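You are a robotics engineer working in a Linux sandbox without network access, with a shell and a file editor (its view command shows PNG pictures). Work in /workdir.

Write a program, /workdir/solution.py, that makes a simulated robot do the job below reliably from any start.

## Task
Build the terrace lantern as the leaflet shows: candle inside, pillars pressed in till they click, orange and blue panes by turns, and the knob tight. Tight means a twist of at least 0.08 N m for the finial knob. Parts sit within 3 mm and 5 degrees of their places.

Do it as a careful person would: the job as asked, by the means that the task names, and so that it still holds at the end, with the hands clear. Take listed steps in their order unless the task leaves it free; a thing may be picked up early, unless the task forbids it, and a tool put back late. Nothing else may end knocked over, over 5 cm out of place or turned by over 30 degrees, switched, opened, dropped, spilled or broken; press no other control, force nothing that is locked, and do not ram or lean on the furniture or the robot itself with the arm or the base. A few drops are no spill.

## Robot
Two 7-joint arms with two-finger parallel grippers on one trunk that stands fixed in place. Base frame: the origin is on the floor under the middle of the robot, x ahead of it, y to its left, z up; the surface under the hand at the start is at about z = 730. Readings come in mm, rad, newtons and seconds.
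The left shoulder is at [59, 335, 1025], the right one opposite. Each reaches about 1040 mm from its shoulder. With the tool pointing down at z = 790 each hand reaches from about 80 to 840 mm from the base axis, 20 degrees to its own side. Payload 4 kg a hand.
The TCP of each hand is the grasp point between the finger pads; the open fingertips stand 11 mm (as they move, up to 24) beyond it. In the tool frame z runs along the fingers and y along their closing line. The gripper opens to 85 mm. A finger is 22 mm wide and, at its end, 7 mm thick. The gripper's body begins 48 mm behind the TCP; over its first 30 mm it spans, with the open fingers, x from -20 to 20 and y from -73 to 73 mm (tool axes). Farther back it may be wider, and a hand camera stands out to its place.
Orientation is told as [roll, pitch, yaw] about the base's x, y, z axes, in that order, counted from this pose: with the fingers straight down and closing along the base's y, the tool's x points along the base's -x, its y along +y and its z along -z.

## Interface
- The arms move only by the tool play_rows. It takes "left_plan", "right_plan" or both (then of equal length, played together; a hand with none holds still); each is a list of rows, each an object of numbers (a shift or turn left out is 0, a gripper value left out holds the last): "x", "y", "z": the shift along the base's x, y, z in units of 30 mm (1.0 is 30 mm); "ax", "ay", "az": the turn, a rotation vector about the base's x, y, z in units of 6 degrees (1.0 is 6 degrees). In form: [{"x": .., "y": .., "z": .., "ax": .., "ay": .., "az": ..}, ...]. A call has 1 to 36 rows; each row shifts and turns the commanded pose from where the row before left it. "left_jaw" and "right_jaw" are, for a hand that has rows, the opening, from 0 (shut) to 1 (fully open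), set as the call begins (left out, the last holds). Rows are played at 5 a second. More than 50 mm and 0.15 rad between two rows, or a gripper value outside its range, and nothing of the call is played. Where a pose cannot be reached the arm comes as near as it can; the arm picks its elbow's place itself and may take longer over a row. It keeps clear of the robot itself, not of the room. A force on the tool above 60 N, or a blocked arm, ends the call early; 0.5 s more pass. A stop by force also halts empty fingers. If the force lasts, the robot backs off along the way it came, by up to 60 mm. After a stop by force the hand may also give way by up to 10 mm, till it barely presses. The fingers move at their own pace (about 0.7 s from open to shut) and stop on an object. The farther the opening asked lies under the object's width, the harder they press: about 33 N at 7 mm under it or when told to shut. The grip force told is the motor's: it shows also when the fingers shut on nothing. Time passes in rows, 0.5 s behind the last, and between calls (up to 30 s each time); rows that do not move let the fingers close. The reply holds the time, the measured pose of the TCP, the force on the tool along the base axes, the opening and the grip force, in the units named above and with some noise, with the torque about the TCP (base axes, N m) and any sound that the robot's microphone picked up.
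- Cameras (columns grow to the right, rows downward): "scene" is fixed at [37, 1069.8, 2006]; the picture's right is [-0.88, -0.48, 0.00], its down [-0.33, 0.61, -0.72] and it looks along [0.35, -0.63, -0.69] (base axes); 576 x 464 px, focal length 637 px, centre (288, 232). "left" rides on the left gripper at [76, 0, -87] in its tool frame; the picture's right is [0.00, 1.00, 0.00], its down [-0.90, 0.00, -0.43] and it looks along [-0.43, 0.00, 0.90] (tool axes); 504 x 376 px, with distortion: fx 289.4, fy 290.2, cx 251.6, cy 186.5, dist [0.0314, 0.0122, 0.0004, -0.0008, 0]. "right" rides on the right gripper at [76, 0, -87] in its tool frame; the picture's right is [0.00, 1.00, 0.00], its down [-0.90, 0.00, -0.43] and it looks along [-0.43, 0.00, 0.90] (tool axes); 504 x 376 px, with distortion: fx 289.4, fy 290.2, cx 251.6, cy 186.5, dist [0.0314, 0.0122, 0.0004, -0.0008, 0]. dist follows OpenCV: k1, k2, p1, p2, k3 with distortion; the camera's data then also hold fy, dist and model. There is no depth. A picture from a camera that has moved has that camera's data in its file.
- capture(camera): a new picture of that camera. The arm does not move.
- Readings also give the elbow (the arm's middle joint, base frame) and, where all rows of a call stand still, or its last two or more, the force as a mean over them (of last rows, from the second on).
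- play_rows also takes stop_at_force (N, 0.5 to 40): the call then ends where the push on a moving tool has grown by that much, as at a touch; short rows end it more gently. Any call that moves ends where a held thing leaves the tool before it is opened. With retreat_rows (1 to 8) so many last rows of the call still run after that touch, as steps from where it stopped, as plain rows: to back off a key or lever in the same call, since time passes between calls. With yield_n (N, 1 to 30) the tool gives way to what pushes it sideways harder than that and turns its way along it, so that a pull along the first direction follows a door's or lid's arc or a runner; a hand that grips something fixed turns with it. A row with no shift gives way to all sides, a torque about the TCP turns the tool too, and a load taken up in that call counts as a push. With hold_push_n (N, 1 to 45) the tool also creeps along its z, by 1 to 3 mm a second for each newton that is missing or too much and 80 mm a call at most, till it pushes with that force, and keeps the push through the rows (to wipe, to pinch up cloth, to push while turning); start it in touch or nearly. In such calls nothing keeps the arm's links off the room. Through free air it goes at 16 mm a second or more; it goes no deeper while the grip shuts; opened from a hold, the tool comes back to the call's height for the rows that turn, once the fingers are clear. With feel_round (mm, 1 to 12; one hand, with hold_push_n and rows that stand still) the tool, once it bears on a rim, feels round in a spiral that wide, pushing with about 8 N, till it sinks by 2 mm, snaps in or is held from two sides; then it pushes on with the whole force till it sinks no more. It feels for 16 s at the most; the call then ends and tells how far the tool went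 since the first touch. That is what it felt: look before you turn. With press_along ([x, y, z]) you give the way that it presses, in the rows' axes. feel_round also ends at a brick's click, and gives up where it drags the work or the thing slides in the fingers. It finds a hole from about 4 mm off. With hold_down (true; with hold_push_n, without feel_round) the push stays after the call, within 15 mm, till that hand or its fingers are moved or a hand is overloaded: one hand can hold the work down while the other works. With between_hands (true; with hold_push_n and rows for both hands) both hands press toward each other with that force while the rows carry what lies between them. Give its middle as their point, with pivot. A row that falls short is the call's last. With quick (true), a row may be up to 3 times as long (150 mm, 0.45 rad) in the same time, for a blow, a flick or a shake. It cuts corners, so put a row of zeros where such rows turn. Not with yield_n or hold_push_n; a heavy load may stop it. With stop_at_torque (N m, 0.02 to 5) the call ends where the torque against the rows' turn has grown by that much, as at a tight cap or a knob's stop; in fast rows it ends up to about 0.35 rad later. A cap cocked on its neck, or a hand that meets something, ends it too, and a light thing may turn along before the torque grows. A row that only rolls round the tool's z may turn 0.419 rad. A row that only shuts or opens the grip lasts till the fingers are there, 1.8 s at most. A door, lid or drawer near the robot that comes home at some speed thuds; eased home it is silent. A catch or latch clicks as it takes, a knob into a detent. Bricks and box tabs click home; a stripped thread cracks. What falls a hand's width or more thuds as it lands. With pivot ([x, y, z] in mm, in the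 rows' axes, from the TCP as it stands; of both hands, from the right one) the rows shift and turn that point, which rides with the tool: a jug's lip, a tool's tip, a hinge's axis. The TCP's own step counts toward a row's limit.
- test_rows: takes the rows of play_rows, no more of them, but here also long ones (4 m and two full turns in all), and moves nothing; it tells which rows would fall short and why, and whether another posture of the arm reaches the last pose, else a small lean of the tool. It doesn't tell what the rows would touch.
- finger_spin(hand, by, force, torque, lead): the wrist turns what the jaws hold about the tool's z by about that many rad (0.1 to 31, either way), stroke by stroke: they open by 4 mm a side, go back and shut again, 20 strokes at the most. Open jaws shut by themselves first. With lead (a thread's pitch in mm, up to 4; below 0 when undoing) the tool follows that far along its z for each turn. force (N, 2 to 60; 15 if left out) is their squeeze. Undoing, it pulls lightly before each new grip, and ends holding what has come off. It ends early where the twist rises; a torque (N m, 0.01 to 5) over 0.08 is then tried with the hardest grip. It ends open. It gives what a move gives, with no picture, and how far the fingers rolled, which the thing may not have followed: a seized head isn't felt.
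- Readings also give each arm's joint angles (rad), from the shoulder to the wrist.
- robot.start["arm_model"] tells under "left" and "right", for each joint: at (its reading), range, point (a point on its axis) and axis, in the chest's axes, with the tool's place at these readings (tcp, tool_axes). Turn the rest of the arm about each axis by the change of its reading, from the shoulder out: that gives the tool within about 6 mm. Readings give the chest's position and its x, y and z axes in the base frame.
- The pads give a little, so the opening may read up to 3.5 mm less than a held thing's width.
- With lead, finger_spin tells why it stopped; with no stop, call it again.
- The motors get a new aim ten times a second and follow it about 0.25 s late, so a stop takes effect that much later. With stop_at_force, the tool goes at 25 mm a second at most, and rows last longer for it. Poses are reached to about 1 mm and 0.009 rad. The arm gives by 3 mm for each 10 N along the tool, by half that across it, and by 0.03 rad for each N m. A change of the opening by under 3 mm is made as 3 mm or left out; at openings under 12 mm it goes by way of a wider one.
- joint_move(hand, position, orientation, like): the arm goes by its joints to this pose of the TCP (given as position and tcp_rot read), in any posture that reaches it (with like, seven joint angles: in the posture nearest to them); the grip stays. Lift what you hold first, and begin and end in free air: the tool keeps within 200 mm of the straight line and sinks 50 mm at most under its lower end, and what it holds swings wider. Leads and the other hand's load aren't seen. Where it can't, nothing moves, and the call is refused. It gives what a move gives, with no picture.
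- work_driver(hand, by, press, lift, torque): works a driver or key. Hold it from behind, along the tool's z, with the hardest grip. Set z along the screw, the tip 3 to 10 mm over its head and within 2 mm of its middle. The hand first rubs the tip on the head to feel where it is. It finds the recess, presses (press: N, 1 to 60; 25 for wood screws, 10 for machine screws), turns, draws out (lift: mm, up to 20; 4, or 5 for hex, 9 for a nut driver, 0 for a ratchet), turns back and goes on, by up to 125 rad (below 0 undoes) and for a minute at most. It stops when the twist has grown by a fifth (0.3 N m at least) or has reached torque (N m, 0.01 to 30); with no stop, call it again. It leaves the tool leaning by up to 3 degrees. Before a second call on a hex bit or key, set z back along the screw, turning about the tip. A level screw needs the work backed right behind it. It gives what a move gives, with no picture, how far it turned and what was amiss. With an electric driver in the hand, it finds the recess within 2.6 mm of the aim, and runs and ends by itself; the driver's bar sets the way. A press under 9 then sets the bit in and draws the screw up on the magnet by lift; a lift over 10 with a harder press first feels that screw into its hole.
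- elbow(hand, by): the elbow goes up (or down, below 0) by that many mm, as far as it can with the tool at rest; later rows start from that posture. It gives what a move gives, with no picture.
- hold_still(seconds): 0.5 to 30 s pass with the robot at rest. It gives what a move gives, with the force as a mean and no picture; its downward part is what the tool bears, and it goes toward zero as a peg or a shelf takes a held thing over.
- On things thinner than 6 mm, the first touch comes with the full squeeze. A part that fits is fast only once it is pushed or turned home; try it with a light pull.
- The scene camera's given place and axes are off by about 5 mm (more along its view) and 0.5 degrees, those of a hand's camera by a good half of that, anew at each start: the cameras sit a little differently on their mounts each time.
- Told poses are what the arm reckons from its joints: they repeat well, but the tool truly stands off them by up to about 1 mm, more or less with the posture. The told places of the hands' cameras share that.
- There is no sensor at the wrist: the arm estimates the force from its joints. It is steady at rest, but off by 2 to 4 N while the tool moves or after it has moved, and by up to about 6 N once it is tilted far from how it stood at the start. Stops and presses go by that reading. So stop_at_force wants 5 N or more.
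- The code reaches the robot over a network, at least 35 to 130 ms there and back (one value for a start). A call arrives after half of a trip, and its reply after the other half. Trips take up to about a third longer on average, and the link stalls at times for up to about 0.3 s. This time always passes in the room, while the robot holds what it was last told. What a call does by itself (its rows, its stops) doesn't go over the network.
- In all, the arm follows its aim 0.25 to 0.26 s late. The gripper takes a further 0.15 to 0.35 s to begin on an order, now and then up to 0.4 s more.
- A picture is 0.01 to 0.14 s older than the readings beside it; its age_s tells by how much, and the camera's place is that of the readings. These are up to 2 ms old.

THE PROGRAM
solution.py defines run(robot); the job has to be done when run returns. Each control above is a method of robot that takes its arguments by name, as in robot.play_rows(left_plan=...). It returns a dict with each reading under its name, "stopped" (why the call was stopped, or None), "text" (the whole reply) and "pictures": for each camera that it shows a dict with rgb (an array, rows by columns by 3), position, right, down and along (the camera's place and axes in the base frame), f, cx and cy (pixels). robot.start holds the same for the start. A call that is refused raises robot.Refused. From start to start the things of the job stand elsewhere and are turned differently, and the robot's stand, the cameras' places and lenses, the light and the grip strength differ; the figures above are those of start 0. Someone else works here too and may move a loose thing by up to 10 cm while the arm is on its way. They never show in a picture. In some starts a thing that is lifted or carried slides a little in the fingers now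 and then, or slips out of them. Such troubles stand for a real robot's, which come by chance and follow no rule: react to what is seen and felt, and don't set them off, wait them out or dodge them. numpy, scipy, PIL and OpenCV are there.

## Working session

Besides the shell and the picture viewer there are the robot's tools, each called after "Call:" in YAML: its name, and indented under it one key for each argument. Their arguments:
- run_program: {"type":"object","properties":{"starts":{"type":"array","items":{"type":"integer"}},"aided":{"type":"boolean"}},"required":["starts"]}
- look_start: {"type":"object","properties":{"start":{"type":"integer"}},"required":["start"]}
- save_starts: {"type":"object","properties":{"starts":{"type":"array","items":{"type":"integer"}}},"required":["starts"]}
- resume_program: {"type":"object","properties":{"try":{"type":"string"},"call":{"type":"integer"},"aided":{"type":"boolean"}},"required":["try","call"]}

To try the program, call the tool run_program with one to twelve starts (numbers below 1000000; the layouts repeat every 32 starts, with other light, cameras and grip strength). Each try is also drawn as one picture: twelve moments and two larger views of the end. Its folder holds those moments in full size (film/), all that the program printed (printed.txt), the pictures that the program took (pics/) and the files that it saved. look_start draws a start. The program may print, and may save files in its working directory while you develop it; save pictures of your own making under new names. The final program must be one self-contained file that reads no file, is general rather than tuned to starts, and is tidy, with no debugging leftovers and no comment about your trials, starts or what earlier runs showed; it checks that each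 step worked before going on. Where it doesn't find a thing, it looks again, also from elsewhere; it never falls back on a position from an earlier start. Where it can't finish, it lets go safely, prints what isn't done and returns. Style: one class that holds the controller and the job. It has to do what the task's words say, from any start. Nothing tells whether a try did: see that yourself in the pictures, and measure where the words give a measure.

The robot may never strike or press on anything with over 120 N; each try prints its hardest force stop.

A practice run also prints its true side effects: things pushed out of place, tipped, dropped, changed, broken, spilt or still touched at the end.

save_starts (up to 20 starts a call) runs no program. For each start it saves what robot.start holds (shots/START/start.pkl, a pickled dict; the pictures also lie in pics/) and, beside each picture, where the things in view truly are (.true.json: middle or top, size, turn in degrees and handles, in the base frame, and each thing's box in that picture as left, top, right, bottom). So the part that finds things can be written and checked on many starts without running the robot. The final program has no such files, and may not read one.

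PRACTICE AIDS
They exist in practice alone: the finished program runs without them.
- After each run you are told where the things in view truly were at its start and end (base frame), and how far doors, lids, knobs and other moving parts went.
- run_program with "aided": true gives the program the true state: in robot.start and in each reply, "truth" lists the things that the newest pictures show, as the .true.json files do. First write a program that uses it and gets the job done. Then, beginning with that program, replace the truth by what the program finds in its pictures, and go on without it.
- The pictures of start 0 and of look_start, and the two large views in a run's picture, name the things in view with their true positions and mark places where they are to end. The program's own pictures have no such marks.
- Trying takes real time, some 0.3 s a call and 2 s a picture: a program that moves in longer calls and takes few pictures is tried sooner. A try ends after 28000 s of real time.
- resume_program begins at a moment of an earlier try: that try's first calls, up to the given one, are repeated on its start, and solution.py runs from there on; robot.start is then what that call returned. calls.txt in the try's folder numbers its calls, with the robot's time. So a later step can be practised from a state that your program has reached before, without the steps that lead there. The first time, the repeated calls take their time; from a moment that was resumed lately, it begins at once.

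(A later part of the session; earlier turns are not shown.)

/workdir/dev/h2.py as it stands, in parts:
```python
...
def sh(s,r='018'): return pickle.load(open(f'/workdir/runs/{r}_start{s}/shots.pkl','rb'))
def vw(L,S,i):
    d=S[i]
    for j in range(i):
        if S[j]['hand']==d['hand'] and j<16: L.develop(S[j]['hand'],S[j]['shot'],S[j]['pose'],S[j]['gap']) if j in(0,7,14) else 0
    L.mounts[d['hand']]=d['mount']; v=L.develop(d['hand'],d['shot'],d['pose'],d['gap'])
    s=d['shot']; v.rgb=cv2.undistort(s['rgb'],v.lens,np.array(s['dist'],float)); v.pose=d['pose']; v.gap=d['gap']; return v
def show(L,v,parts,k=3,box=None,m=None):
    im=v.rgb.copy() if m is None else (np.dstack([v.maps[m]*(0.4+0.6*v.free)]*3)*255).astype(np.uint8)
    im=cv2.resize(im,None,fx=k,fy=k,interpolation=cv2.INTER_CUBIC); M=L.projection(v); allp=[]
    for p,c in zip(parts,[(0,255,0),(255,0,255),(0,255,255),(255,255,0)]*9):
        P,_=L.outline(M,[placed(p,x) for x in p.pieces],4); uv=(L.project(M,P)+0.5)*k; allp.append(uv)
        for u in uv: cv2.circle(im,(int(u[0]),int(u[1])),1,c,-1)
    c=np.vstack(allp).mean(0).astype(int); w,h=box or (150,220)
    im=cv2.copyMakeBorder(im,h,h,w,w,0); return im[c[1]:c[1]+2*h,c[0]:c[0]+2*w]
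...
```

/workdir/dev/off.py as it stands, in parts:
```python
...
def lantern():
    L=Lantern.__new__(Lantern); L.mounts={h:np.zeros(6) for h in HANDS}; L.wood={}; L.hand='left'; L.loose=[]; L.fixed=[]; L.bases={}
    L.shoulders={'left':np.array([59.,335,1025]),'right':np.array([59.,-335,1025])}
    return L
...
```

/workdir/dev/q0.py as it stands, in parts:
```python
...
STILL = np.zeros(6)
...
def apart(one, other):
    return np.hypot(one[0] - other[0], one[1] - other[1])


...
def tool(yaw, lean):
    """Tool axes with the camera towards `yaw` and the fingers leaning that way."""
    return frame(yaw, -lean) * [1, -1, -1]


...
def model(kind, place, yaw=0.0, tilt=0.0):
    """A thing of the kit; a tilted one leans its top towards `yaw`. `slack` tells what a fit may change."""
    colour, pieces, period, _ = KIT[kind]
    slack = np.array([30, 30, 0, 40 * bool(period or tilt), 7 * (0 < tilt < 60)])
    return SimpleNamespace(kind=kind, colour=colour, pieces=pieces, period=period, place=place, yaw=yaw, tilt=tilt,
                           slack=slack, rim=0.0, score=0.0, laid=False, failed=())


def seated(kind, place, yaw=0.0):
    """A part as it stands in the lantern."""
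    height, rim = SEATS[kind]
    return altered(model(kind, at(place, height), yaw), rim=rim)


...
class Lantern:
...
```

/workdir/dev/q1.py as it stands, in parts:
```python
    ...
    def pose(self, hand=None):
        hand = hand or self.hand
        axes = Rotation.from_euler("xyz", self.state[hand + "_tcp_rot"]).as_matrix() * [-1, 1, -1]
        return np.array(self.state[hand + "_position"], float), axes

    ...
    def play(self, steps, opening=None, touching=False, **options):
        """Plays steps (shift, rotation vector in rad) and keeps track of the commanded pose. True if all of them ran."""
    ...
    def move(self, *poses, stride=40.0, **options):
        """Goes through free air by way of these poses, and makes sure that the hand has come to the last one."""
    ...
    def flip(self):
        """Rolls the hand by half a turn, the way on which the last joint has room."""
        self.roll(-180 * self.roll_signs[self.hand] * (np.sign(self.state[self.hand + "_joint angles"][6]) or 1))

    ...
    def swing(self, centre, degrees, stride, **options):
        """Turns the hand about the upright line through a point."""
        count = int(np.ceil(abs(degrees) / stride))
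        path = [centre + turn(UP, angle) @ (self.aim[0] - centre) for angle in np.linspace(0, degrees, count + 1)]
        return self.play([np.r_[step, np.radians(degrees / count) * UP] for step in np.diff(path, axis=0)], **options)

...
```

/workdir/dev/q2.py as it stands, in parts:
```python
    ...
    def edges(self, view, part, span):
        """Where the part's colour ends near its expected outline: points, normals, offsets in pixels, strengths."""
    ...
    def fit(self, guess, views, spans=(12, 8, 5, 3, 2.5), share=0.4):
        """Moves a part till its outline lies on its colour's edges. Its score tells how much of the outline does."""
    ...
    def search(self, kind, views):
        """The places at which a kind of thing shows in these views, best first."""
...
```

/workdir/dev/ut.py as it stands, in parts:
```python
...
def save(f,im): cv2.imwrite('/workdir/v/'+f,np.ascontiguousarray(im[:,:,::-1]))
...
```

```bash
cd /workdir/runs && cat 020_start1/log.txt | cut -c1-260
```

```text
25 base left [693.2 -10.4 755. ] 0.14 [-0.1  3.2 -1.4]
48 base right [692.5 -10.7 755. ] -0.05 [-2.1 -1.4  4.9]
53 found roof(733,-226,y0,t0,s0.89) cup(697,189,y0,t0,s0.91) cand(698,265,y0,t0,s0.94) cowl(520,-100,y0,t0,s1.00) knob(592,-50,y285,t90,s1.00) ppppppbobboo 0.55
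98 cup l-45/20>-30/20 #16 d[1.3 1.5] s0.97 q0.2,-0.5,0.7,1.1 held[ 0.3 -0. ] gap38.4/25N true[([-1.5, 0.5, -4.3], 3)] at[ 0.4 -0.1  4.6] #18 SLIDE3.2 end[ 0.4 -0.1  1.4] q0.3,-0.5,0.7,0.3
124 cand l-15/20>-30/20 #19 d[0.6 0.3] s0.80 q0.3,-0.5,0.6,0.6 held[-0.1 -0.1] gap30.0/25N true[([0.1, -0.4, 0.4], 0)] at[-0.1 -0.1  0.1] end[-0.1 -0.1  0.1] q0.3,-0.5,0.7,0.3
149 pill l-45/25>-30/25 #21 d[1.8 0.1] s0.89 q0.3,-0.4,0.8,0.2 held[0.3 0.7] gap9.6/25N true[([-0.5, -0.2, 0.4], 0)] at[0.5 0.2 0.7]  F16:-1c end[ 0.9 -0.2 -0.7] q0.3,-0.5,0.7,0.3
175 pill l-45/20>-30/20 #23 d[ 1.  -0.3] s0.76 q0.3,-0.4,0.8,0.3 held[ 0.  -0.4] gap9.6/24N true[([0.6, -0.7, 0.0], 0)] at[ 0.7 -0.2  0.7]  F16:2c end[ 1.2 -0.1 -0.5] q0.3,-0.4,0.9,0.3
202 pill l-45/20>-30/20 #25 d[ 1.7 -0.2] s0.78 q0.4,-0.3,0.9,0.2 held[ 0.3 -0.5] gap9.6/25N true[([0.0, -0.4, 0.3], 0)] at[ 0.9 -0.4  0.6]  F16:1c end[ 1.4 -0.8 -0.7] q0.3,-0.4,0.8,0.2
231 pill l-30/20>-30/20 #27 d[ 1.1 -0.2] s0.80 q0.4,-0.3,0.9,-0.0 held[ 0.1 -0.6] gap10.0/25N true[([0.4, -0.7, -0.2], 0)] at[-0.1  0.1  0.5]  F16:2c end[ 0.7  0.2 -0.7] q0.3,-0.4,0.7,0.4
261 pill l-45/25>-30/25 #29 d[ 1.7 -0.1] s0.93 q0.3,-0.3,0.9,0.1 held[-0.1  0.2] gap9.6/25N true[([-0.2, -0.6, -0.2], 0)] at[ 0.3 -0.2  0.7]  F16:0c end[ 1.5 -0.  -0.4] q0.3,-0.4,0.5,0.3
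296 pill r15/20>30/20 #31 d[0.9 0. ] s0.76 q-0.1,0.0,0.5,0.1 held[-0.2 -0.6] gap9.6/25N true[([1.3, -0.6, 0.5], 0)] at[-0.8 -0.3  0.3]  F16:1c end[-0.1  0.6 -1. ] q-0.1,0.2,0.6,-0.1
334 oranE r92/25>0/25 #33 d[0.4 0.8] s0.99 q-0.6,0.2,1.0,0.9 held[ 0.7 -0.1] gap45.6/25N true[([2.4, -0.8, 0.5], 1)] at[ 0.7 -0.6 15.4] RIM[ 0.7 -0.6 15.4] probed:True 9s end[ 0.2 -0.3 11. ] q0.1,0.2,0.8,-0.6
370 oran l1/20>30/20 #35 d[-0.3  2.7] s0.92 q0.5,-0.4,0.5,0.2 held[0.5 0.3] gap2.8/20N true[([1.3, 0.5, 0.2], 0)] at[ 0.5 -0.5 15.9] #37 SLIDE1.9 RIM[ 0.5 -0.5 14. ] probed:True 5s end[ 0.8 -0.5 -1.8] q0.7,-0.3,1.0,-0.9
392 oran l1/20>-30/20 #38 d[0.2 2. ] s0.99 q0.4,-0.2,0.5,-0.0 held[ 0.4 -1. ] gap2.8/19N true[([-0.3, -0.1, -13.2], 0)] at[ 0.8 -0.2 12.8] #40 SLIDE12.9 end[ 0.8 -0.2 -0.1] q0.2,-0.2,0.8,0.1
414 blue l0/25>-30/25 #41 d[1.  0.5] s1.00 q0.6,-0.2,0.5,-0.4 held[-0.1  0.2] gap2.8/20N true[([0.1, -0.2, 0.3], 0)] at[ 1.1 -0.1 -0.1] end[ 1.1 -0.1 -0.1] q0.2,-0.3,0.6,0.3
448 blue r1/30>30/30 #43 d[0.6 0.8] s1.00 q-0.0,0.6,0.9,-1.2 held[ 0.1 -0.3] gap2.8/20N true[([1.0, -0.7, -5.0], 1)] at[ 0.1  0.2 11.4] #45 SLIDE5.4 end[0.1 0.2 5.9] q-0.4,0.4,0.5,-0.2
475 blue r-0/30>90/30 #46 d[0.8 0.2] s1.00 q0.1,0.4,1.0,-1.2 held[ 0.  -0.1] gap2.8/20N true[([0.2, -0.3, -3.5], 0)] at[1.  0.3 2.9] end[1.  0.3 2.9] q-0.8,0.3,0.9,1.1
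502 roof r15/20>15/20 #48 d[-0.3  0.6] s1.00 q-0.2,0.2,0.7,0.0 held[0.4 0.2] gap28.0/24N true[([2.0, 0.5, -0.2], 0)] at[-0.2  0.1  0. ] end[-0.2  0.1  0. ] q-0.2,0.3,0.9,-0.4
532 cowl r15/12>30/12 #50 d[0.  0.3] s1.00 q-0.1,0.3,0.5,-0.4 held[-0.6 -0.3] gap42.4/24N #51 under[ 0.2 -0.8] true[([0.6, -0.3, -0.9], 4)] at[0.7 0.5 0.7] end[0.7 0.5 0.7] q-0.2,0.2,1.2,-0.0
569 knob r105/50>-120/-40 #53 d[-1.3 -0.2] s1.00 q-0.9,0.0,1.0,1.7 held[-0.1  0.4] gap23.6/25N flip #54 under[ 0.7 -0. ] true[] at[-0.5  0.4  0.3] end[-0.5  0.4  0.3] q0.7,-1.3,1.0,-1.6 flip
569 TIGHTEN ('right', 20, np.float64(87.02186330226657), np.float64(-32.97813669773343)) #56
583   stroke   yaw -33 z955.6 Fz2 T-0.03 gap23.6 dT0.09 []
594   stroke   yaw -33 z956.2 Fz4 T0.03 gap23.6 dT0.11 []
605   stroke   yaw -33 z955.7 Fz4 T0.10 gap23.6 dT0.09 []
616   stroke   yaw -33 z955.4 Fz3 T-0.04 gap23.6 dT-0.06 []
626   stroke   yaw -33 z955.5 Fz4 T0.05 gap23.6 dT-0.04 []
637   stroke  STOP yaw 55 z956.1 Fz1 T0.23 gap23.6  yaw 51 z956.0 Fz3 T0.17 gap23.6 dT-0.01 []
647   stroke   yaw -33 z955.4 Fz3 T-0.03 gap23.6 dT-0.01 []
658   stroke   yaw -33 z956.0 Fz2 T-0.19 gap24.0 dT-0.14 []
669   stroke   yaw -33 z955.8 Fz4 T0.09 gap23.6 dT0.10 []
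680   stroke   yaw -33 z956.3 Fz3 T0.03 gap23.6 dT0.01 []
691   stroke   yaw -33 z955.7 Fz4 T0.07 gap24.0 dT0.00 []
702   stroke   yaw -33 z955.6 Fz2 T-0.06 gap23.6 dT-0.06 []
714   stroke   yaw -33 z955.5 Fz3 T0.05 gap23.6 dT-0.13 []
725   stroke   yaw -33 z956.0 Fz5 T0.14 gap24.0 dT0.21 []
738   stroke   yaw -33 z956.1 Fz4 T-0.01 gap23.6 dT0.02 []
748   stroke   yaw -33 z955.5 Fz4 T0.11 gap23.6 dT-0.05 []
759   stroke   yaw -33 z955.5 Fz2 T0.03 gap24.0 dT0.07 []
770   stroke   yaw -33 z955.3 Fz4 T0.04 gap23.6 dT0.04 []
782   stroke   yaw -33 z955.9 Fz4 T0.03 gap23.6 dT-0.01 []
794   stroke  STOP yaw 9 z955.8 Fz3 T0.14 gap24.0  yaw 5 z955.8 Fz1 T0.25 gap24.0 dT0.26 []
806   stroke   yaw -32 z954.1 Fz1 T0.29 gap24.0 dT0.23 []
813 END cpu 27
```

```bash
cd /workdir/runs && tail -n 28 020_start100/log.txt | cut -c1-300; echo; grep -v stroke 020_start109/log.txt | cut -c1-260 | tail -n 26
```

```text
143 pill l-45/25>-30/25 #20 d[ 2.  -0.5] s0.78 q0.1,-0.2,0.8,0.1 held[-0.5  0.3] gap9.6/36N true[([-1.4, 0.9, 0.1], 0)] at[-0.2 -0.2  0.8]  F16:1c end[ 0.7 -0.1 -0.5] q0.2,-0.2,0.7,0.2
174 pill r15/20>15/20 #22 d[ 1.9 -0.3] s0.81 q-0.2,0.1,0.5,0.1 held[-0.3  0.5] gap9.6/36N true[([-1.6, -0.7, -0.5], 0)] at[ 0.5 -0.   0.9]  F16:2c end[ 1.1  0.3 -0.3] q-0.1,0.2,0.7,-0.2
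206 pill r0/20>30/20 #24 d[ 2.  -0.8] s0.78 q-0.1,0.1,0.5,-0.1 held[-0.2 -0.1] gap9.9/36N true[([-1.8, -1.3, -0.7], 0)] at[0.9 0.4 1. ]  F16:-0c end[ 1.3  0.8 -0.2] q-0.2,0.2,0.7,-0.1
236 pill r15/16>15/16 #26 d[ 1.7 -1. ] s0.71 q-0.2,0.2,0.6,-0.1 held[0.1 0.5] gap9.6/36N true[([-2.0, -0.5, -0.4], 0)] at[ 0.4 -0.1  0.7]  F16:1c end[ 0.7  0.2 -0.4] q-0.1,0.2,0.7,-0.2
265 pill r30/20>30/20 #28 d[0.6 0.4] s0.73 q-0.4,0.1,0.5,0.4 held[-0.   0.2] gap9.9/36N true[([-1.8, -0.7, 0.5], 0)] at[0.2 0.1 0.9]  F16:2c end[ 0.7  0.7 -0.5] q-0.2,0.3,0.6,-0.2
294 pill r30/20>30/20 #30 d[ 0.7 -0.1] s0.78 q-0.5,0.1,0.5,0.5 held[ 0.2 -0.2] gap9.9/36N true[([-1.8, -1.1, 0.0], 1)] at[-0.6 -0.4  0.7]  F16:0c end[ 0.8  0.6 -0.3] q-0.3,0.3,0.5,-0.1
323 oran r1/40>90/40 #32 d[0.7 2.2] s0.95 q0.3,0.4,0.8,-1.3 held[0.2 0.3] gap2.9/31N true[([-0.1, -0.6, -1.1], 0)] at[-0.3 -0.1  0.4] end[-0.3 -0.1  0.4] q-1.0,0.2,1.2,1.4
373 oran r-1/25>30/25 #34 d[1.7 1.1] s0.96 q0.3,0.1,0.7,-0.9 held[ 0.2 -0.1] gap2.9/31N true[([-1.7, -1.0, -0.5], 0)] at[ 0.3 -1.5 16.3] #36 SLIDE0.0 RIM[ 0.3 -1.5 16.3] probed:True 25s end[0.9 0.3 0. ] q-0.2,0.3,0.5,-0.2
408 oran r1/30>-30/30 #37 d[1.  1.7] s0.96 q0.2,0.3,0.9,-1.1 held[ 0.1 -0.1] gap2.9/30N true[([-2.2, 0.3, -0.2], 0)] at[ 0.4  0.2 15.9] #39 SLIDE0.1 RIM[ 0.4  0.2 15.7] probed:True 9s end[ 1.9 -1.9 -0.2] q0.4,0.3,0.7,-1.3
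444 blue l-0/30>-30/30 #40 d[ 0.1 -1.1] s0.60 q0.4,0.3,0.4,-0.9 held[-0.1 -0.5] gap2.9/31N true[([-1.0, -0.1, 0.3], 0)] at[ 0.4 -0.1 16. ] #42 SLIDE1.7 RIM[ 0.4 -0.1 14.3] probed:True 6s end[ 0.5  0.1 -1.6] q-0.1,0.1,0.5,0.0
476 blue r-0/30>30/30 #43 d[0.7 0.7] s1.00 q0.1,0.5,0.8,-1.2 held[0.4 0. ] gap2.9/31N true[([-1.1, -0.8, 0.2], 0)] at[-0.3  0.3  0.2] end[-0.3  0.3  0.2] q-0.3,0.2,0.4,0.1
514 blue r-0/30>90/30 #45 d[ 0.7 -0.3] s1.00 q0.3,0.2,0.8,-1.0 held[-0.1  0.1] gap2.9/30N true[([-0.2, -1.5, -0.3], 0)] at[ 0.4  0.2 16.4] #47 SLIDE0.0 RIM[ 0.4  0.2 16.4] probed:True 13s end[ 0.6 -0.1  0.3] q-0.7,0.1,0.9,1.3
542 roof r15/20>15/20 #48 d[0.5 0.5] s1.00 q-0.1,0.0,0.7,0.2 held[-0.1  0.2] gap28.1/36N true[([-1.2, 0.0, -0.1], 0)] at[-0.1  0.3  0. ] end[-0.1  0.3  0. ] q-0.0,0.1,0.8,-0.2
571 ~cowl r5/40>35/7 #50 d[-0.7 -1. ] s1.00 q1.0,0.5,-0.6,-1.2 held[ 3.4 -2.1] gap42.9/35N true[([-2.6, -2.0, -0.9], 3)] end[0.4 0.  2.9] q-0.1,0.1,0.7,0.0
601 cowl r35/12>30/12 #52 d[-1.9 -0.4] s1.00 q-0.1,0.1,0.7,0.0 held[-1.3  0.6] gap42.3/35N #53 under[-1.1 -0.2] true[([-0.2, -0.5, 0.5], 0)] at[-0.1 -0.9  0.3] end[-0.1 -0.9  0.3] q-0.1,0.1,1.2,0.1
636 knob r77/50>-120/-40 #55 d[-1.1  0.1] s1.00 q-0.9,-0.2,0.3,1.7 held[0.2 0. ] gap23.5/36N flip #56 under[-0.2 -0.1] true[] at[-0.1  0.3  0.1] end[-0.1  0.3  0.1] q0.4,-1.1,0.9,-1.5 flip
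636 TIGHTEN ('right', 15, np.float64(83.1925150631215), np.float64(-36.807484936878495)) #58
638 TROUBLE the knob does not show on the lantern
661 TROUBLE knob r45/50>45/50 #59 d[1. 2.] s0.76 q-0.9,0.3,0.2,0.3 held[ 0.1 -0.4] gap23.5/36N RECOVER gap23.5 at[ 654. -101. 1017.] #61 d[0.8 0.2] s0.78 the cowl does not show on the lantern
687 TROUBLE cowl r30/12>30/12 #62 d[0.4 1.1] s0.65 q-0.3,0.2,1.3,0.0 held[ 1.6 -4. ] gap42.3/36N RECOVER gap42.3 at[664. -78. 996.] #64 d[-0.  -0.3] s0.65 the roof does not show on the lantern
701 TROUBLE roof r60/20>60/20 #65 d[0.2 0.4] s1.00 q-0.5,0.1,1.1,0.6 held[0.2 0.3] gap42.0/36N RECOVER gap42.0 at[694. -62. 919.] #66 d[-0.   0.1] s1.00 the roof is not in the fingers
719 TROUBLE roof r-0/20>60/20 #67 d[0.2 0.1] s0.95 q-0.0,0.2,1.0,-0.6 held[-0.5  0. ] gap42.0/36N RECOVER gap42.0 at[694. -60. 919.] #68 d[-0.1 -0.1] s0.94 the roof is not in the fingers
735 TROUBLE roof r60/20>60/20 #69 d[-0.3 -0.2] s1.00 q-0.5,0.1,1.1,0.6 held[-0.2  0.9] gap42.0/36N RECOVER gap42.0 at[694. -62. 920.] #70 d[0.1 0.1] s1.00 the roof is not in the fingers
752 TROUBLE roof r60/20>60/20 #71 d[-0.1  0.2] s1.00 q-0.5,0.1,1.1,0.6 held[-0.3  0. ] gap42.0/36N RECOVER gap42.0 at[694. -62. 919.] #72 d[ 0.3 -0.2] s1.00 the roof is not in the fingers
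765 TROUBLE roof r60/20>60/20 #73 d[-0.  0.] s1.00 q-0.5,0.1,1.1,0.6 held[-0.3 -0.2] gap42.0/36N RECOVER gap42.0 at[694. -62. 919.] #74 d[-0.1  0. ] s1.00 the roof is not in the fingers
778 TROUBLE roof r60/20>60/20 #75 d[-0.1 -0.1] s1.00 q-0.5,0.1,1.1,0.6 held[-0.3 -0.3] gap42.0/35N RECOVER gap42.0 at[694. -62. 919.] #76 d[0.3 0.1] s1.00 the roof is not in the fingers
791 TROUBLE roof r60/20>60/20 #77 d[-0.1  0.1] s1.00 q-0.4,0.1,1.1,0.6 held[-0.1 -0.5] gap42.0/36N RECOVER gap42.0 at[694. -62. 919.] #78 d[ 0.  -0.2] s1.00 the roof is not in the fingers
796 END cpu 29

108     ! l [615.1  56.6 801. ] ['stopped in row 5 (left hand): the held thing left the tool; the commanded pose is now the measured one']
114 TROUBLE cup l-17/20>-15/20 #18 d[-0.  1.] s0.84 q0.5,-0.6,0.5,0.3 held[-0.1  0.4] gap39.6/22N RECOVER gap26.8 at[615.  57. 801.] #19 d[-0.1  1.7] s0.82 stopped in row 5 (left hand): the held thing left the tool; the commanded pose is now the measured one
134 cup l-47/20>-30/20 #20 d[0.1 0.3] s0.92 q0.3,-0.6,0.6,0.9 held[ 0.1 -0.3] gap39.1/21N true[([2.3, -1.6, 0.6], 0)] at[ 0.4 -0.3 -0.2] end[ 0.4 -0.3 -0.2] q0.4,-0.6,0.7,0.5
160 cand l0/20>-15/20 #22 d[ 0. -0.] s0.77 q0.5,-0.6,0.8,0.4 held[ 0.4 -0.1] gap30.0/22N true[([1.2, -0.4, 0.2], 0)] at[-0.2  0.1 -0.1] end[-0.2  0.1 -0.1] q0.5,-0.6,0.8,0.2
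190 ~knob l-131/6>-30/6 #24 d[0.9 0.4] s0.94 q0.1,-0.2,1.4,1.8 held[0.4 0.5] gap23.6/21N true[([0.9, -0.7, 0.0], 90)] end[ 0.3 -0.2 -0.4] q0.4,-0.5,1.0,0.2
214 pill l-30/25>-30/25 #26 d[1.3 1.9] s0.94 q0.4,-0.4,0.8,0.2 held[0.  0.5] gap10.0/22N true[([1.1, -0.8, 0.0], 0)] at[ 0.4 -0.4  0.6]  F16:-0c end[ 0.9 -0.  -0.6] q0.3,-0.6,0.8,0.5
243     ! l [787.4  15.1 845.6] ["left joints allow a turn about the tool's z of: [3.316, -3.84]", 'the left tool went since the first touch: [-0.8, 0.6, -12.3]', 'heard: snap', 'stopped in row 2 (left hand): it sank and bears again, or is held from two sides;
246 pill l-45/30>-30/30 #28 d[-0.1  0.9] s0.96 q0.4,-0.5,0.7,0.3 held[ 0.3 -0.2] gap9.6/21N true[([1.5, -1.0, -0.3], 0)] at[ 1.1 -0.1 11.6] #30 SLIDE0.0 RIM[ 1.1 -0.1 11.6] felt:True c end[ 0.7  0.4 -0.5] q0.3,-0.6,0.7,0.5
274 pill l-30/20>-30/20 #31 d[0.4 1.2] s0.82 q0.5,-0.4,0.8,0.1 held[ 0.  -0.3] gap10.0/22N true[([1.2, -0.6, -0.2], 0)] at[-0.3  0.5  0.9]  F16:1c end[ 0.4 -0.1 -0.2] q0.4,-0.5,0.8,0.6
304 pill l-30/25>-30/25 #33 d[0.2 1. ] s0.88 q0.5,-0.5,0.9,0.1 held[ 0.7 -0.1] gap10.0/22N true[([1.1, -0.8, -3.7], 1)] at[ 0.1 -0.   4.6]  F16:1c end[ 0.5 -0.   3.6] q0.4,-0.5,0.7,0.4
331 pill l-45/20>-30/20 #35 d[0.2 0.8] s0.73 q0.4,-0.4,0.9,0.3 held[0.4 0.5] gap9.6/22N true[([1.4, -0.3, -0.6], 1)] at[-0.1 -0.5  1.9]  F16:2c end[ 0.7 -1.   0.6] q0.4,-0.5,0.7,0.5
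366 pill r15/20>30/20 #37 d[1.2 0.1] s0.89 q-0.1,0.1,0.6,0.0 held[-0.2  0.2] gap9.6/22N true[([-0.7, -0.8, 0.2], 0)] at[0.4 0.5 1. ]  F16:4c end[ 1.4  0.3 -0.3] q-0.1,0.2,0.7,-0.1
392 oranE r88/35>-0/35 #39 d[0.4 1.3] s0.87 q-0.7,0.1,1.0,1.0 held[ 0.4 -0.4] gap45.6/22N true[([-0.4, -0.2, -0.6], 0)] at[ 1.1 -0.  12.1] end[ 1.1 -0.  12.1] q0.2,0.2,0.8,-0.7
423 oran l2/20>30/20 #41 d[-0.4  1.4] s0.99 q0.5,-0.5,0.6,0.4 held[ 0.9 -0.2] gap2.9/17N true[([0.8, 0.0, 0.1], 0)] at[ 0.1 -0.9 -0.4] end[ 0.1 -0.9 -0.4] q0.8,-0.4,1.0,-0.7
450 oran l1/20>-30/20 #43 d[-1.2  1.6] s1.00 q0.5,-0.4,0.5,0.3 held[ 0.  -0.3] gap2.9/17N true[([0.7, -0.6, 0.4], 0)] at[-0.3  0.  -0.4] end[-0.3  0.  -0.4] q0.3,-0.4,0.8,0.3
473 blue l-0/25>-30/25 #45 d[-1.8  0.1] s1.00 q0.6,-0.3,0.5,-0.1 held[-0.  -0.4] gap2.9/18N true[([1.8, -0.4, -0.2], 0)] at[ 0.9 -0.2  0.3] end[ 0.9 -0.2  0.3] q0.3,-0.5,0.7,0.5
512 blue r-0/35>30/35 #47 d[0.4 0.3] s1.00 q0.1,0.5,1.0,-1.2 held[ 0.1 -0.8] gap2.9/17N true[([0.3, 0.7, -5.3], 1)] at[ 0.6  0.3 20.5] #49 SLIDE5.9 RIM[ 0.6  0.3 14.6] probed:True 6s end[ 0.7 -0.3 -0.6] q-0.3,0.4,0.4,-0.2
546 blue l0/25>-90/25 #50 d[-1.8 -0.2] s0.99 q0.4,-0.4,0.4,0.2 held[ 0.2 -0.2] gap2.9/17N true[([0.7, -1.7, 0.0], 0)] at[1.  0.4 0.1] end[1.  0.4 0.1] q-0.1,-0.4,1.1,1.5
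561     ! r [ 773.7 -214.9  842.6] ['stopped in row 5 (right hand): the held thing left the tool; the commanded pose is now the measured one']
567 TROUBLE roof r22/25>30/25 #52 d[-0.1  1. ] s1.00 q-0.3,0.2,0.7,0.1 held[-0.1  0.2] gap28.1/22N RECOVER gap16.3 at[ 774. -215.  843.] #53 d[-0.5  0.1] s1.00 stopped in row 5 (right hand): the held thing left the tool; the commanded pose is now the measured 
592 roof r-7/25>-0/25 #54 d[0.  0.2] s0.96 q0.0,0.2,0.7,-0.5 held[-0.5  0.5] gap27.6/21N true[([0.3, 0.3, 0.0], 0)] at[ 0.3  0.3 -0.1] end[ 0.3  0.3 -0.1] q0.0,0.2,1.0,-0.7
623 cowl l-15/20>-15/20 #56 d[-0.5  1.4] s1.00 q0.1,-0.2,0.7,0.2 held[-0.7 -0.1] gap42.4/21N #57 under[0.5 0.2] true[([1.5, 0.1, 0.3], 0)] at[0.1 0.  0.3] end[0.1 0.  0.3] q0.2,-0.1,1.0,-0.1
654 knob l-30/50>120/-40 #59 d[-0.8  0.8] s0.98 q0.0,-0.0,-0.6,-0.0 held[-0.5 -0.5] gap23.6/22N flip #60 under[1.4 1. ] true[([0.8, -0.7, -1.0], 1)] at[ 0.6 -0.6  1.7] #62 SLIDE1.9 end[ 0.6 -0.6 -0.3] q0.4,-1.0,0.9,-1.7 flip
654 TIGHTEN ('left', 25, np.float64(21.886558902950807), np.float64(-68.11344109704919)) #63
1029 TROUBLE the knob does not get tight
1034 END cpu 31
```

```bash
cd /workdir/runs && grep stroke 020_start109/log.txt | cut -c1-120 | tail -n 24; echo; tail -n 42 020_start101/log.txt | cut -c1-240; grep -h "went since" 020_start109/log.txt
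```

```text
794   stroke   yaw -68 z956.1 Fz2 T0.09 gap24.0 dT0.04 [([743.0, 40.0, 939.0], 41.0)]
805   stroke   yaw -68 z955.6 Fz3 T-0.09 gap24.0 dT-0.05 [([743.0, 41.0, 939.0], -48.0)]
815   stroke   yaw -68 z955.9 Fz3 T0.15 gap24.0 dT0.16 [([743.0, 40.0, 939.0], -139.0)]
825   stroke   yaw -68 z956.6 Fz2 T0.14 gap24.0 dT0.10 [([743.0, 40.0, 938.0], 131.0)]
835   stroke   yaw -68 z956.3 Fz3 T0.07 gap24.0 dT-0.01 [([743.0, 40.0, 938.0], 41.0)]
846   stroke   yaw -68 z955.7 Fz4 T0.08 gap24.0 dT0.09 [([743.0, 41.0, 938.0], -48.0)]
856   stroke   yaw -68 z955.8 Fz1 T0.07 gap24.0 dT0.09 [([743.0, 40.0, 938.0], -139.0)]
866   stroke   yaw -68 z955.8 Fz0 T0.13 gap24.0 dT0.01 [([743.0, 41.0, 937.0], 131.0)]
875   stroke   yaw -68 z956.1 Fz1 T-0.05 gap24.0 dT0.03 [([743.0, 41.0, 937.0], 41.0)]
885   stroke   yaw -68 z955.9 Fz2 T0.05 gap24.0 dT0.06 [([743.0, 41.0, 937.0], -49.0)]
895   stroke   yaw -68 z956.0 Fz1 T0.14 gap24.0 dT0.05 [([743.0, 41.0, 937.0], -138.0)]
905   stroke   yaw -68 z955.9 Fz4 T0.06 gap24.0 dT0.03 [([743.0, 41.0, 936.0], 132.0)]
915   stroke   yaw -68 z956.7 Fz2 T0.31 gap24.0 dT0.12 [([742.0, 39.0, 936.0], 42.0)]
926   stroke   yaw -68 z954.4 Fz1 T0.14 gap24.0 dT0.20 [([743.0, 40.0, 936.0], 26.0)]
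936   stroke  STOP yaw -24 z955.0 Fz0 T0.17 gap24.0  yaw -28 z955.0 Fz-2 T0.11 gap24.0 dT0.04 [([744.0, 40.0, 936.0], 26
945   stroke  STOP yaw -3 z955.4 Fz-0 T0.22 gap24.0  yaw -7 z955.4 Fz-0 T0.29 gap24.0 dT0.10 [([743.0, 40.0, 936.0], 26.
953   stroke  STOP yaw 4 z956.1 Fz-1 T0.15 gap24.0  yaw 0 z955.6 Fz-0 T0.32 gap23.6 dT0.10 [([743.0, 40.0, 936.0], 26.0)
963   stroke   yaw -68 z954.4 Fz-1 T0.22 gap24.0 dT0.23 [([744.0, 40.0, 936.0], 23.0)]
975   stroke   yaw -68 z954.5 Fz-3 T0.08 gap24.0 dT0.01 [([744.0, 40.0, 936.0], 23.0)]
984   stroke  STOP yaw 7 z955.8 Fz0 T0.14 gap24.0  yaw 3 z955.8 Fz-0 T0.47 gap24.0 dT0.18 [([744.0, 40.0, 936.0], 22.0)]
993   stroke  STOP yaw -44 z954.9 Fz-1 T0.12 gap24.0  yaw -48 z954.9 Fz-1 T0.19 gap24.0 dT0.09 [([744.0, 40.0, 936.0], 2
1004   stroke  STOP yaw -29 z954.8 Fz1 T0.29 gap24.0  yaw -32 z954.8 Fz-0 T0.41 gap24.0 dT0.20 [([744.0, 40.0, 936.0], 2
1014   stroke   yaw -68 z954.6 Fz2 T0.16 gap24.0 dT0.10 [([744.0, 40.0, 936.0], 20.0)]
1025   stroke   yaw -67 z954.7 Fz1 T0.42 gap24.0 dT0.40 [([744.0, 40.0, 936.0], 20.0)]

226 pill l-45/20>-30/20 #26 d[ 0.1 -0.5] s0.76 q0.3,-0.3,0.9,0.1 held[-0.2 -0.8] gap9.5/38N true[([-0.3, 0.5, -0.3], 0)] at[-0.  -0.   0.9]  F16:0c end[ 0.2 -0.2 -0.1] q0.3,-0.4,0.8,0.3
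249 pill l-30/20>-30/20 #28 d[-0.5  0.1] s0.73 q0.4,-0.3,0.7,-0.0 held[-0.  -0.6] gap10.0/38N true[([0.1, 0.1, 0.1], 1)] at[ 1.1 -0.  -0.7] c end[ 1.1 -0.  -0.7] q0.3,-0.4,0.7,0.5
278 pill l-30/20>-30/20 #30 d[ 0.3 -0.3] s0.69 q0.4,-0.3,1.0,-0.0 held[ 0. -0.] gap10.0/38N true[([-0.9, 0.3, -0.3], 0)] at[-0.1  0.1  0.7]  F16:0c end[ 0.5  0.1 -0.5] q0.3,-0.4,0.6,0.3
305 pill l-45/25>-30/25 #32 d[ 0.8 -0.8] s0.81 q0.3,-0.3,0.9,0.2 held[0.7 0.5] gap9.5/37N true[([-0.3, 0.7, -0.2], 0)] at[ 0.8  0.2 -0.5] c end[ 0.8  0.2 -0.5] q0.2,-0.5,0.4,0.5
331 oran l1/40>-90/40 #34 d[-0.1  2. ] s0.85 q-0.2,-0.4,-0.2,0.4 held[0.1 0.3] gap3.2/33N true[([0.6, 0.4, -0.6], 0)] at[ 0.3 -0.6  0.3] end[ 0.3 -0.6  0.3] q-0.4,-0.3,1.2,1.5
359 oran l-1/20>30/20 #36 d[-0.4  1.6] s0.87 q0.5,-0.2,0.5,-0.1 held[0.4 0.5] gap2.8/33N true[([0.2, -0.2, 0.2], 0)] at[ 0.4 -0.1  0.2] end[ 0.4 -0.1  0.2] q0.7,-0.3,0.9,-0.8
384 oran l1/20>-30/20 #38 d[-0.8  2.9] s0.94 q0.4,-0.2,0.5,0.1 held[ 0.6 -0.2] gap2.8/33N true[([0.2, 0.1, 0.4], 0)] at[0.6 0.  0.1] end[0.6 0.  0.1] q0.2,-0.2,0.7,0.2
409 blue l-0/25>-30/25 #40 d[-0.9  0.3] s1.00 q0.5,-0.1,0.4,-0.3 held[-0.  -0.3] gap2.8/33N true[([0.7, -0.0, -0.3], 0)] at[0.2 0.1 0.2] end[0.2 0.1 0.2] q0.1,-0.3,0.6,0.4
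444 blue r1/30>30/30 #42 d[-0.8  0.4] s1.00 q0.1,0.5,1.0,-1.2 held[-0.2 -0.1] gap2.8/33N true[([0.4, 0.5, 0.0], 0)] at[ 0.7  0.2 15.4] #44 SLIDE1.7 RIM[ 0.7  0.2 13.7] probed:True 5s end[ 0.7  0.1 -2. ] q-0.3,0.3,0.5,-0.1
474 blue l0/20>-90/20 #45 d[-1.5  0.1] s1.00 q0.3,-0.1,0.5,-0.1 held[0.4 0.2] gap2.8/33N true[([0.2, -0.2, -0.7], 0)] at[ 0.2 -0.3  0.2] end[ 0.2 -0.3  0.2] q-0.2,-0.2,1.0,1.3
505 roof r4/20>45/20 #47 d[-0.7 -0.1] s1.00 q-0.1,0.2,0.8,-0.3 held[0.4 0.2] gap28.0/38N true[([0.0, 0.2, 0.2], 0)] at[-0.2  0.4  0. ] end[-0.2  0.4  0. ] q-0.4,0.3,1.0,0.2
530 ~cowl r-1/40>44/8 #49 d[-1.6  0.5] s1.00 q0.8,-0.1,0.4,-1.1 held[ 2.9 -2.4] gap44.0/38N true[([-0.9, -1.0, -0.9], 2)] end[0.4 0.3 3.1] q0.2,-0.2,0.8,0.3
557 cowl r29/16>30/16 #51 d[ 0.7 -1.7] s1.00 q0.3,-0.2,0.6,0.0 held[-0.7  0.7] gap42.8/38N #52 under[ 0.3 -0.5] true[([0.6, 0.7, -0.6], 0)] at[-0.1  0.4  0.5] end[-0.1  0.4  0.5] q0.3,-0.2,1.2,0.1
588 ~knob l-4/16>-120/16 #54 d[-0.3  0.1] s1.00 q0.0,0.2,0.7,-0.7 held[-0.7  0.5] gap23.5/38N true[([0.7, 0.4, -0.1], 90)] end[-0.1  0.1 -0.1] q-0.6,0.3,1.0,1.4
640     ! r [691.3  28.1 956. ] ["right joints allow a turn about the tool's z of: [1.571, -6.283]", 'the right tool went since the first touch: [2.4, -0.4, -3.0]']
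648 knob r60/45>-120/-45 #56 d[ 0.7 -0.2] s1.00 q0.0,-2.0,0.6,2.7 held[-0.2  0. ] gap23.5/38N flip #57 under[1.  0.6] true[([-1.2, -2.6, -2.4], 4)] at[0.1 0.5 5.5] #59 SLIDE2.6 RIM[0.1 0.5 2.9] felt:True end[ 2.7  0.2 -0.4] q0.5,-1.4,0.8,-1
648 TIGHTEN ('left', 15, np.float64(35.068089209834326), np.float64(-84.93191079016567)) #60
667   stroke   yaw -85 z956.2 Fz2 T0.20 gap23.5 dT-0.03 [([695.0, 39.0, 942.0], 115.0)]
677   stroke   yaw -85 z956.5 Fz4 T0.07 gap23.5 dT-0.09 [([695.0, 39.0, 942.0], -5.0)]
688   stroke   yaw -85 z955.9 Fz3 T0.15 gap23.5 dT0.10 [([694.0, 39.0, 941.0], -125.0)]
699   stroke   yaw -85 z956.6 Fz4 T0.13 gap23.5 dT0.03 [([694.0, 39.0, 941.0], 115.0)]
712   stroke   yaw -85 z956.1 Fz3 T0.13 gap23.5 dT0.07 [([694.0, 39.0, 941.0], -5.0)]
722   stroke   yaw -85 z956.6 Fz3 T0.26 gap23.5 dT0.12 [([694.0, 38.0, 940.0], -125.0)]
733   stroke   yaw -85 z956.4 Fz3 T0.24 gap23.5 dT0.13 [([694.0, 39.0, 940.0], 115.0)]
744   stroke   yaw -85 z956.6 Fz4 T0.22 gap23.5 dT0.15 [([694.0, 38.0, 940.0], -5.0)]
757   stroke   yaw -85 z956.3 Fz4 T0.07 gap23.5 dT0.10 [([694.0, 39.0, 939.0], -125.0)]
768   stroke   yaw -85 z956.5 Fz4 T0.23 gap24.0 dT-0.07 [([694.0, 39.0, 939.0], 115.0)]
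780   stroke   yaw -85 z956.4 Fz4 T0.21 gap23.5 dT0.13 [([694.0, 39.0, 939.0], -5.0)]
791   stroke   yaw -85 z956.1 Fz3 T0.10 gap23.5 dT-0.08 [([694.0, 39.0, 938.0], -125.0)]
802   stroke   yaw -85 z956.0 Fz5 T0.03 gap24.0 dT-0.24 [([694.0, 39.0, 938.0], 115.0)]
815   stroke   yaw -85 z956.2 Fz4 T0.11 gap23.5 dT-0.08 [([694.0, 39.0, 938.0], -5.0)]
826   stroke   yaw -85 z956.2 Fz4 T0.24 gap23.5 dT-0.02 [([694.0, 39.0, 937.0], -125.0)]
836   stroke   yaw -85 z956.4 Fz2 T0.20 gap24.0 dT-0.08 [([694.0, 39.0, 937.0], 115.0)]
847   stroke   yaw -85 z956.3 Fz3 T0.28 gap23.5 dT0.13 [([694.0, 39.0, 937.0], -5.0)]
858   stroke   yaw -85 z956.4 Fz4 T0.26 gap24.0 dT0.08 [([694.0, 39.0, 936.0], -125.0)]
868   stroke   yaw -85 z955.3 Fz2 T0.38 gap24.0 dT0.30 [([694.0, 40.0, 936.0], 128.0)]
881   stroke   yaw -85 z954.5 Fz0 T0.31 gap23.5 dT0.10 [([694.0, 40.0, 936.0], 126.0)]
891   stroke  STOP yaw 24 z956.0 Fz0 T0.19 gap24.0  yaw 20 z955.7 Fz0 T0.35 gap24.0 dT0.27 [([694.0, 40.0, 936.0], 126.0)]
901   stroke  STOP yaw -47 z955.0 Fz1 T0.03 gap23.5  yaw -50 z954.7 Fz-0 T0.21 gap23.5 dT0.08 [([694.0, 39.0, 936.0], 125.0)]
911   stroke  STOP yaw 17 z955.0 Fz1 T0.10 gap24.0  yaw 14 z954.9 Fz-0 T0.51 gap24.0 dT0.22 [([694.0, 40.0, 936.0], 125.0)]
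918   stroke  STOP yaw 25 z955.2 Fz0 T0.02 gap23.5  yaw 22 z955.2 Fz0 T0.14 gap23.5 dT0.17 [([694.0, 40.0, 936.0], 125.0)]
924 END cpu 31
243     ! l [787.4  15.1 845.6] ["left joints allow a turn about the tool's z of: [3.316, -3.84]", 'the left tool went since the first touch: [-0.8, 0.6, -12.3]', 'heard: snap', 'stopped in row 2 (left hand): it sank and bears again, or is held from two sides; the commanded pose is now the measured one']
```

```bash
cd /workdir/dev && cat > k1.py <<'EOF'
from h2 import *
L=lantern(); ims=[]
for s,i,pl in ((100,58,(694,-60)),(1,56,(693,-10)),(109,63,(744,40)),(100,61,(694,-60))):
    v=vw(L,sh(s,'020'),i); g=seated('knob',pl); c=seated('cowl',pl)
    f=L.fit(g,[v]); fc=L.fit(c,[v]); print(s,f.place.round(1),round(f.score,2),fc.place.round(1),round(fc.score,2))
    ims.append(np.vstack([show(L,v,[f,fc],box=(150,130)),show(L,v,[f],m='brass',box=(150,130))]))
save('a.png',np.hstack(ims))
EOF
python k1.py
```

```text
100 [694.4 -60.9 942. ] 0.57 [694.3 -59.6 915.3] 0.78
1 [693.1 -11.3 942. ] 0.84 [692.5 -11.  915.3] 0.8
109 [742.9  41.2 942. ] 1.0 [742.6  41.5 915.3] 1.0
100 [696.9 -58.3 942. ] 0.78 [695.7 -58.8 915.3] 0.82
```

View /workdir/v/a.png

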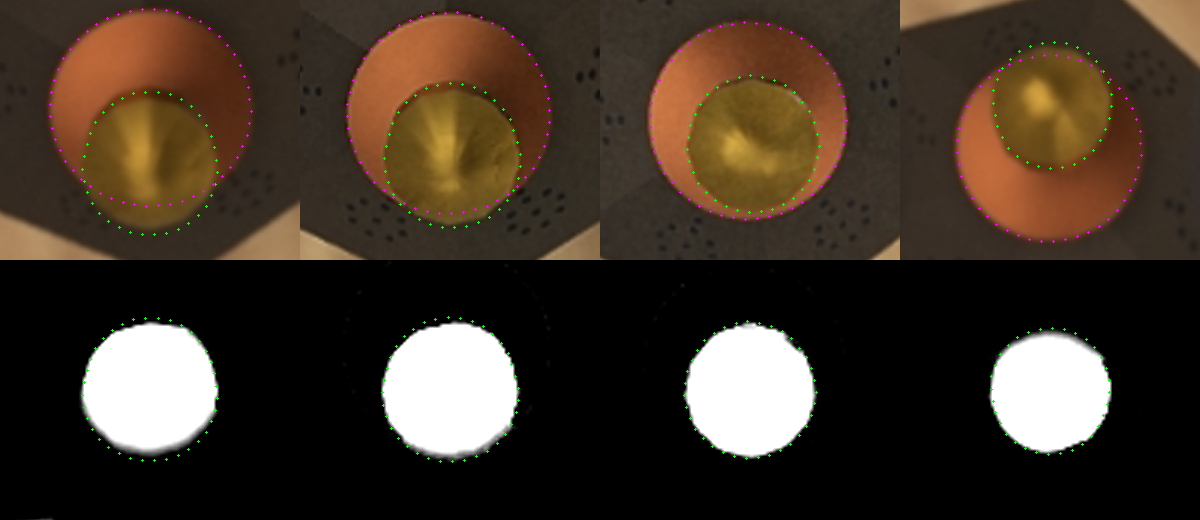

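```bash
cd /workdir/dev && cat > k2.py <<'EOF'
from h2 import *
L=lantern(); ims=[]; S=sh(100,'020')
for i,k in ((53,'roof'),(63,'roof'),(56,'cowl'),(60,'cowl')):
    v=vw(L,S,i); g=seated(k,(694,-60),0)
    f=L.fit(g,[v]); print(i,f.place.round(1),round(f.score,2),L.edges(v,f,2.5).share)
    ims.append(np.vstack([show(L,v,[f],k=1,box=(150,150)),show(L,v,[f],k=1,m=f.colour,box=(150,150))]))
row=[]
for s,i in ((100,55),(1,53),(109,59),(101,54)):
    S=sh(s,'020'); v=vw(L,S,i); T=S[i]['truth']; T=T['things'] if isinstance(T,dict) else T
    t=[t for t in T if 'knob' in t['name']][0]
    f=max((L.fit(model('knob',np.array(t['centre'],float),y,90),[v]) for y in range(0,360,30)),key=lambda p:p.score); print(t['centre'],t['size'],f.place.round(1),f.score)
    row.append(show(L,v,[f],k=3,box=(150,130)))
save('a.png',np.vstack([np.hstack(ims),np.hstack(row)]))
EOF
python k2.py
```

```text
53 [693.5 -60.1 888. ] 0.87 1.0
63 [690.6 -62.3 888. ] 0.06 1.0
56 [694.3 -60.1 915.3] 0.84 1.0
60 [702.2 -63.4 915.3] 0.2 0.8405797101449275Traceback (most recent call last):
  File "/workdir/dev/k2.py", line 10, in <module>
    t=[t for t in T if 'knob' in t['name']][0]
      ~~~~~~~~~~~~~~~~~~~~~~~~~~~~~~~~~~~~~^^^
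IndexError: list index out of range
```

View /workdir/v/a.png

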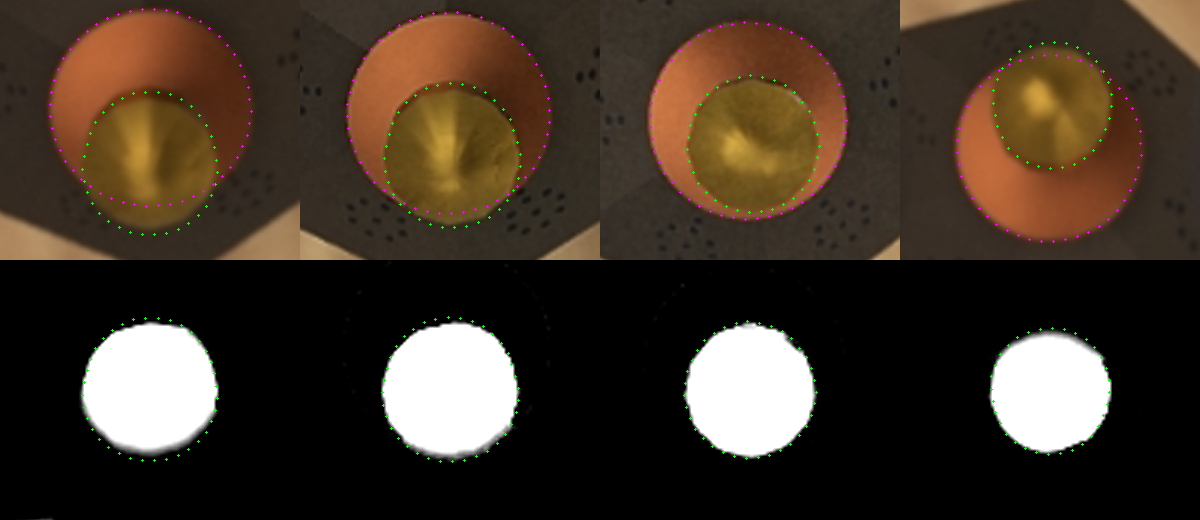

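```bash
cd /workdir/dev && cat > k2.py <<'EOF'
from h2 import *
L=lantern(); ims=[]; S=sh(100,'020')
for i,k in ((53,'roof'),(63,'roof'),(56,'cowl'),(60,'cowl')):
    v=vw(L,S,i); g=seated(k,(694,-60),0)
    f=L.fit(g,[v]); ims.append(show(L,v,[f],k=1,box=(150,130)))
row=[]
for s,i in ((100,55),(1,53),(109,59),(109,24)):
    S=sh(s,'020'); v=vw(L,S,i); p=v.pose[0]
    f=[f for f in L.search('knob',[v]) if apart(f.place,p)<60][0]; print(f.place.round(1),f.yaw,f.score)
    row.append(show(L,v,[f],k=3,box=(150,130)))
save('a.png',np.vstack([np.hstack(ims),np.hstack(row)]))
EOF
python k2.py
```

```text
[576.8 -94.8 757. ] 255.90696238808474 1.0
[590.5 -49.8 757. ] 284.7080326614809 1.0
[616.2 -18.5 757. ] 149.9031705920495 0.984375
[636.7 -39.6 757. ] 48.965811535274256 0.9393939393939394
```

View /workdir/v/a.png

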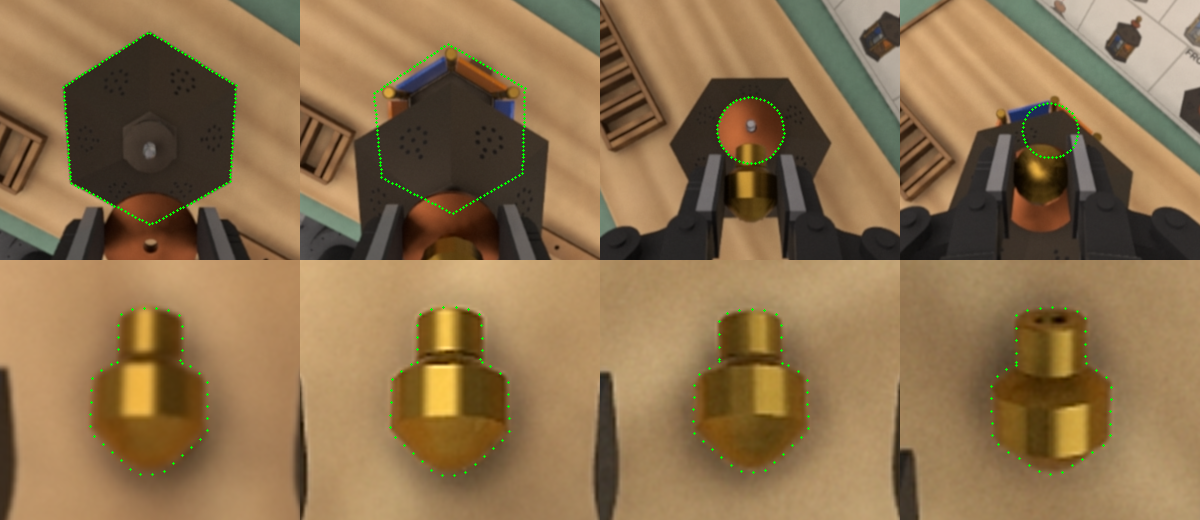

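```bash
cd /workdir/dev && cat > x2.py <<'EOF'

def run(robot):
    s=Lantern(robot); s.hand='left'; s.flip()
    def T(): return s.state['left_ft_torque'][2]
    def Y(): return np.degrees(s.state['left_tcp_rot'][2])
    c=np.array([694,0,942.]); s.move((np.array([690,10,960.]),tool(30,20)))
    for deg in (-100,100,-100):
        s.swing(c,deg,8,touching=True); a=[T()]; y=[Y()]
        for _ in range(5): s.state=robot.hold_still(seconds=0.5); a.append(T()); y.append(Y())
        b=[]
        for _ in range(3): s.state=robot.hold_still(seconds=3); b.append(T())
        d=[]
        for _ in range(3): s.play([STILL]*10,touching=True); d.append(T())
        print(deg,a,b,d,np.round(y,2))
    print(s.state['text'])
EOF
cat q0.py q1.py q2.py q3.py q4.py x2.py > ../solution.py
```

```text
(no output)
```

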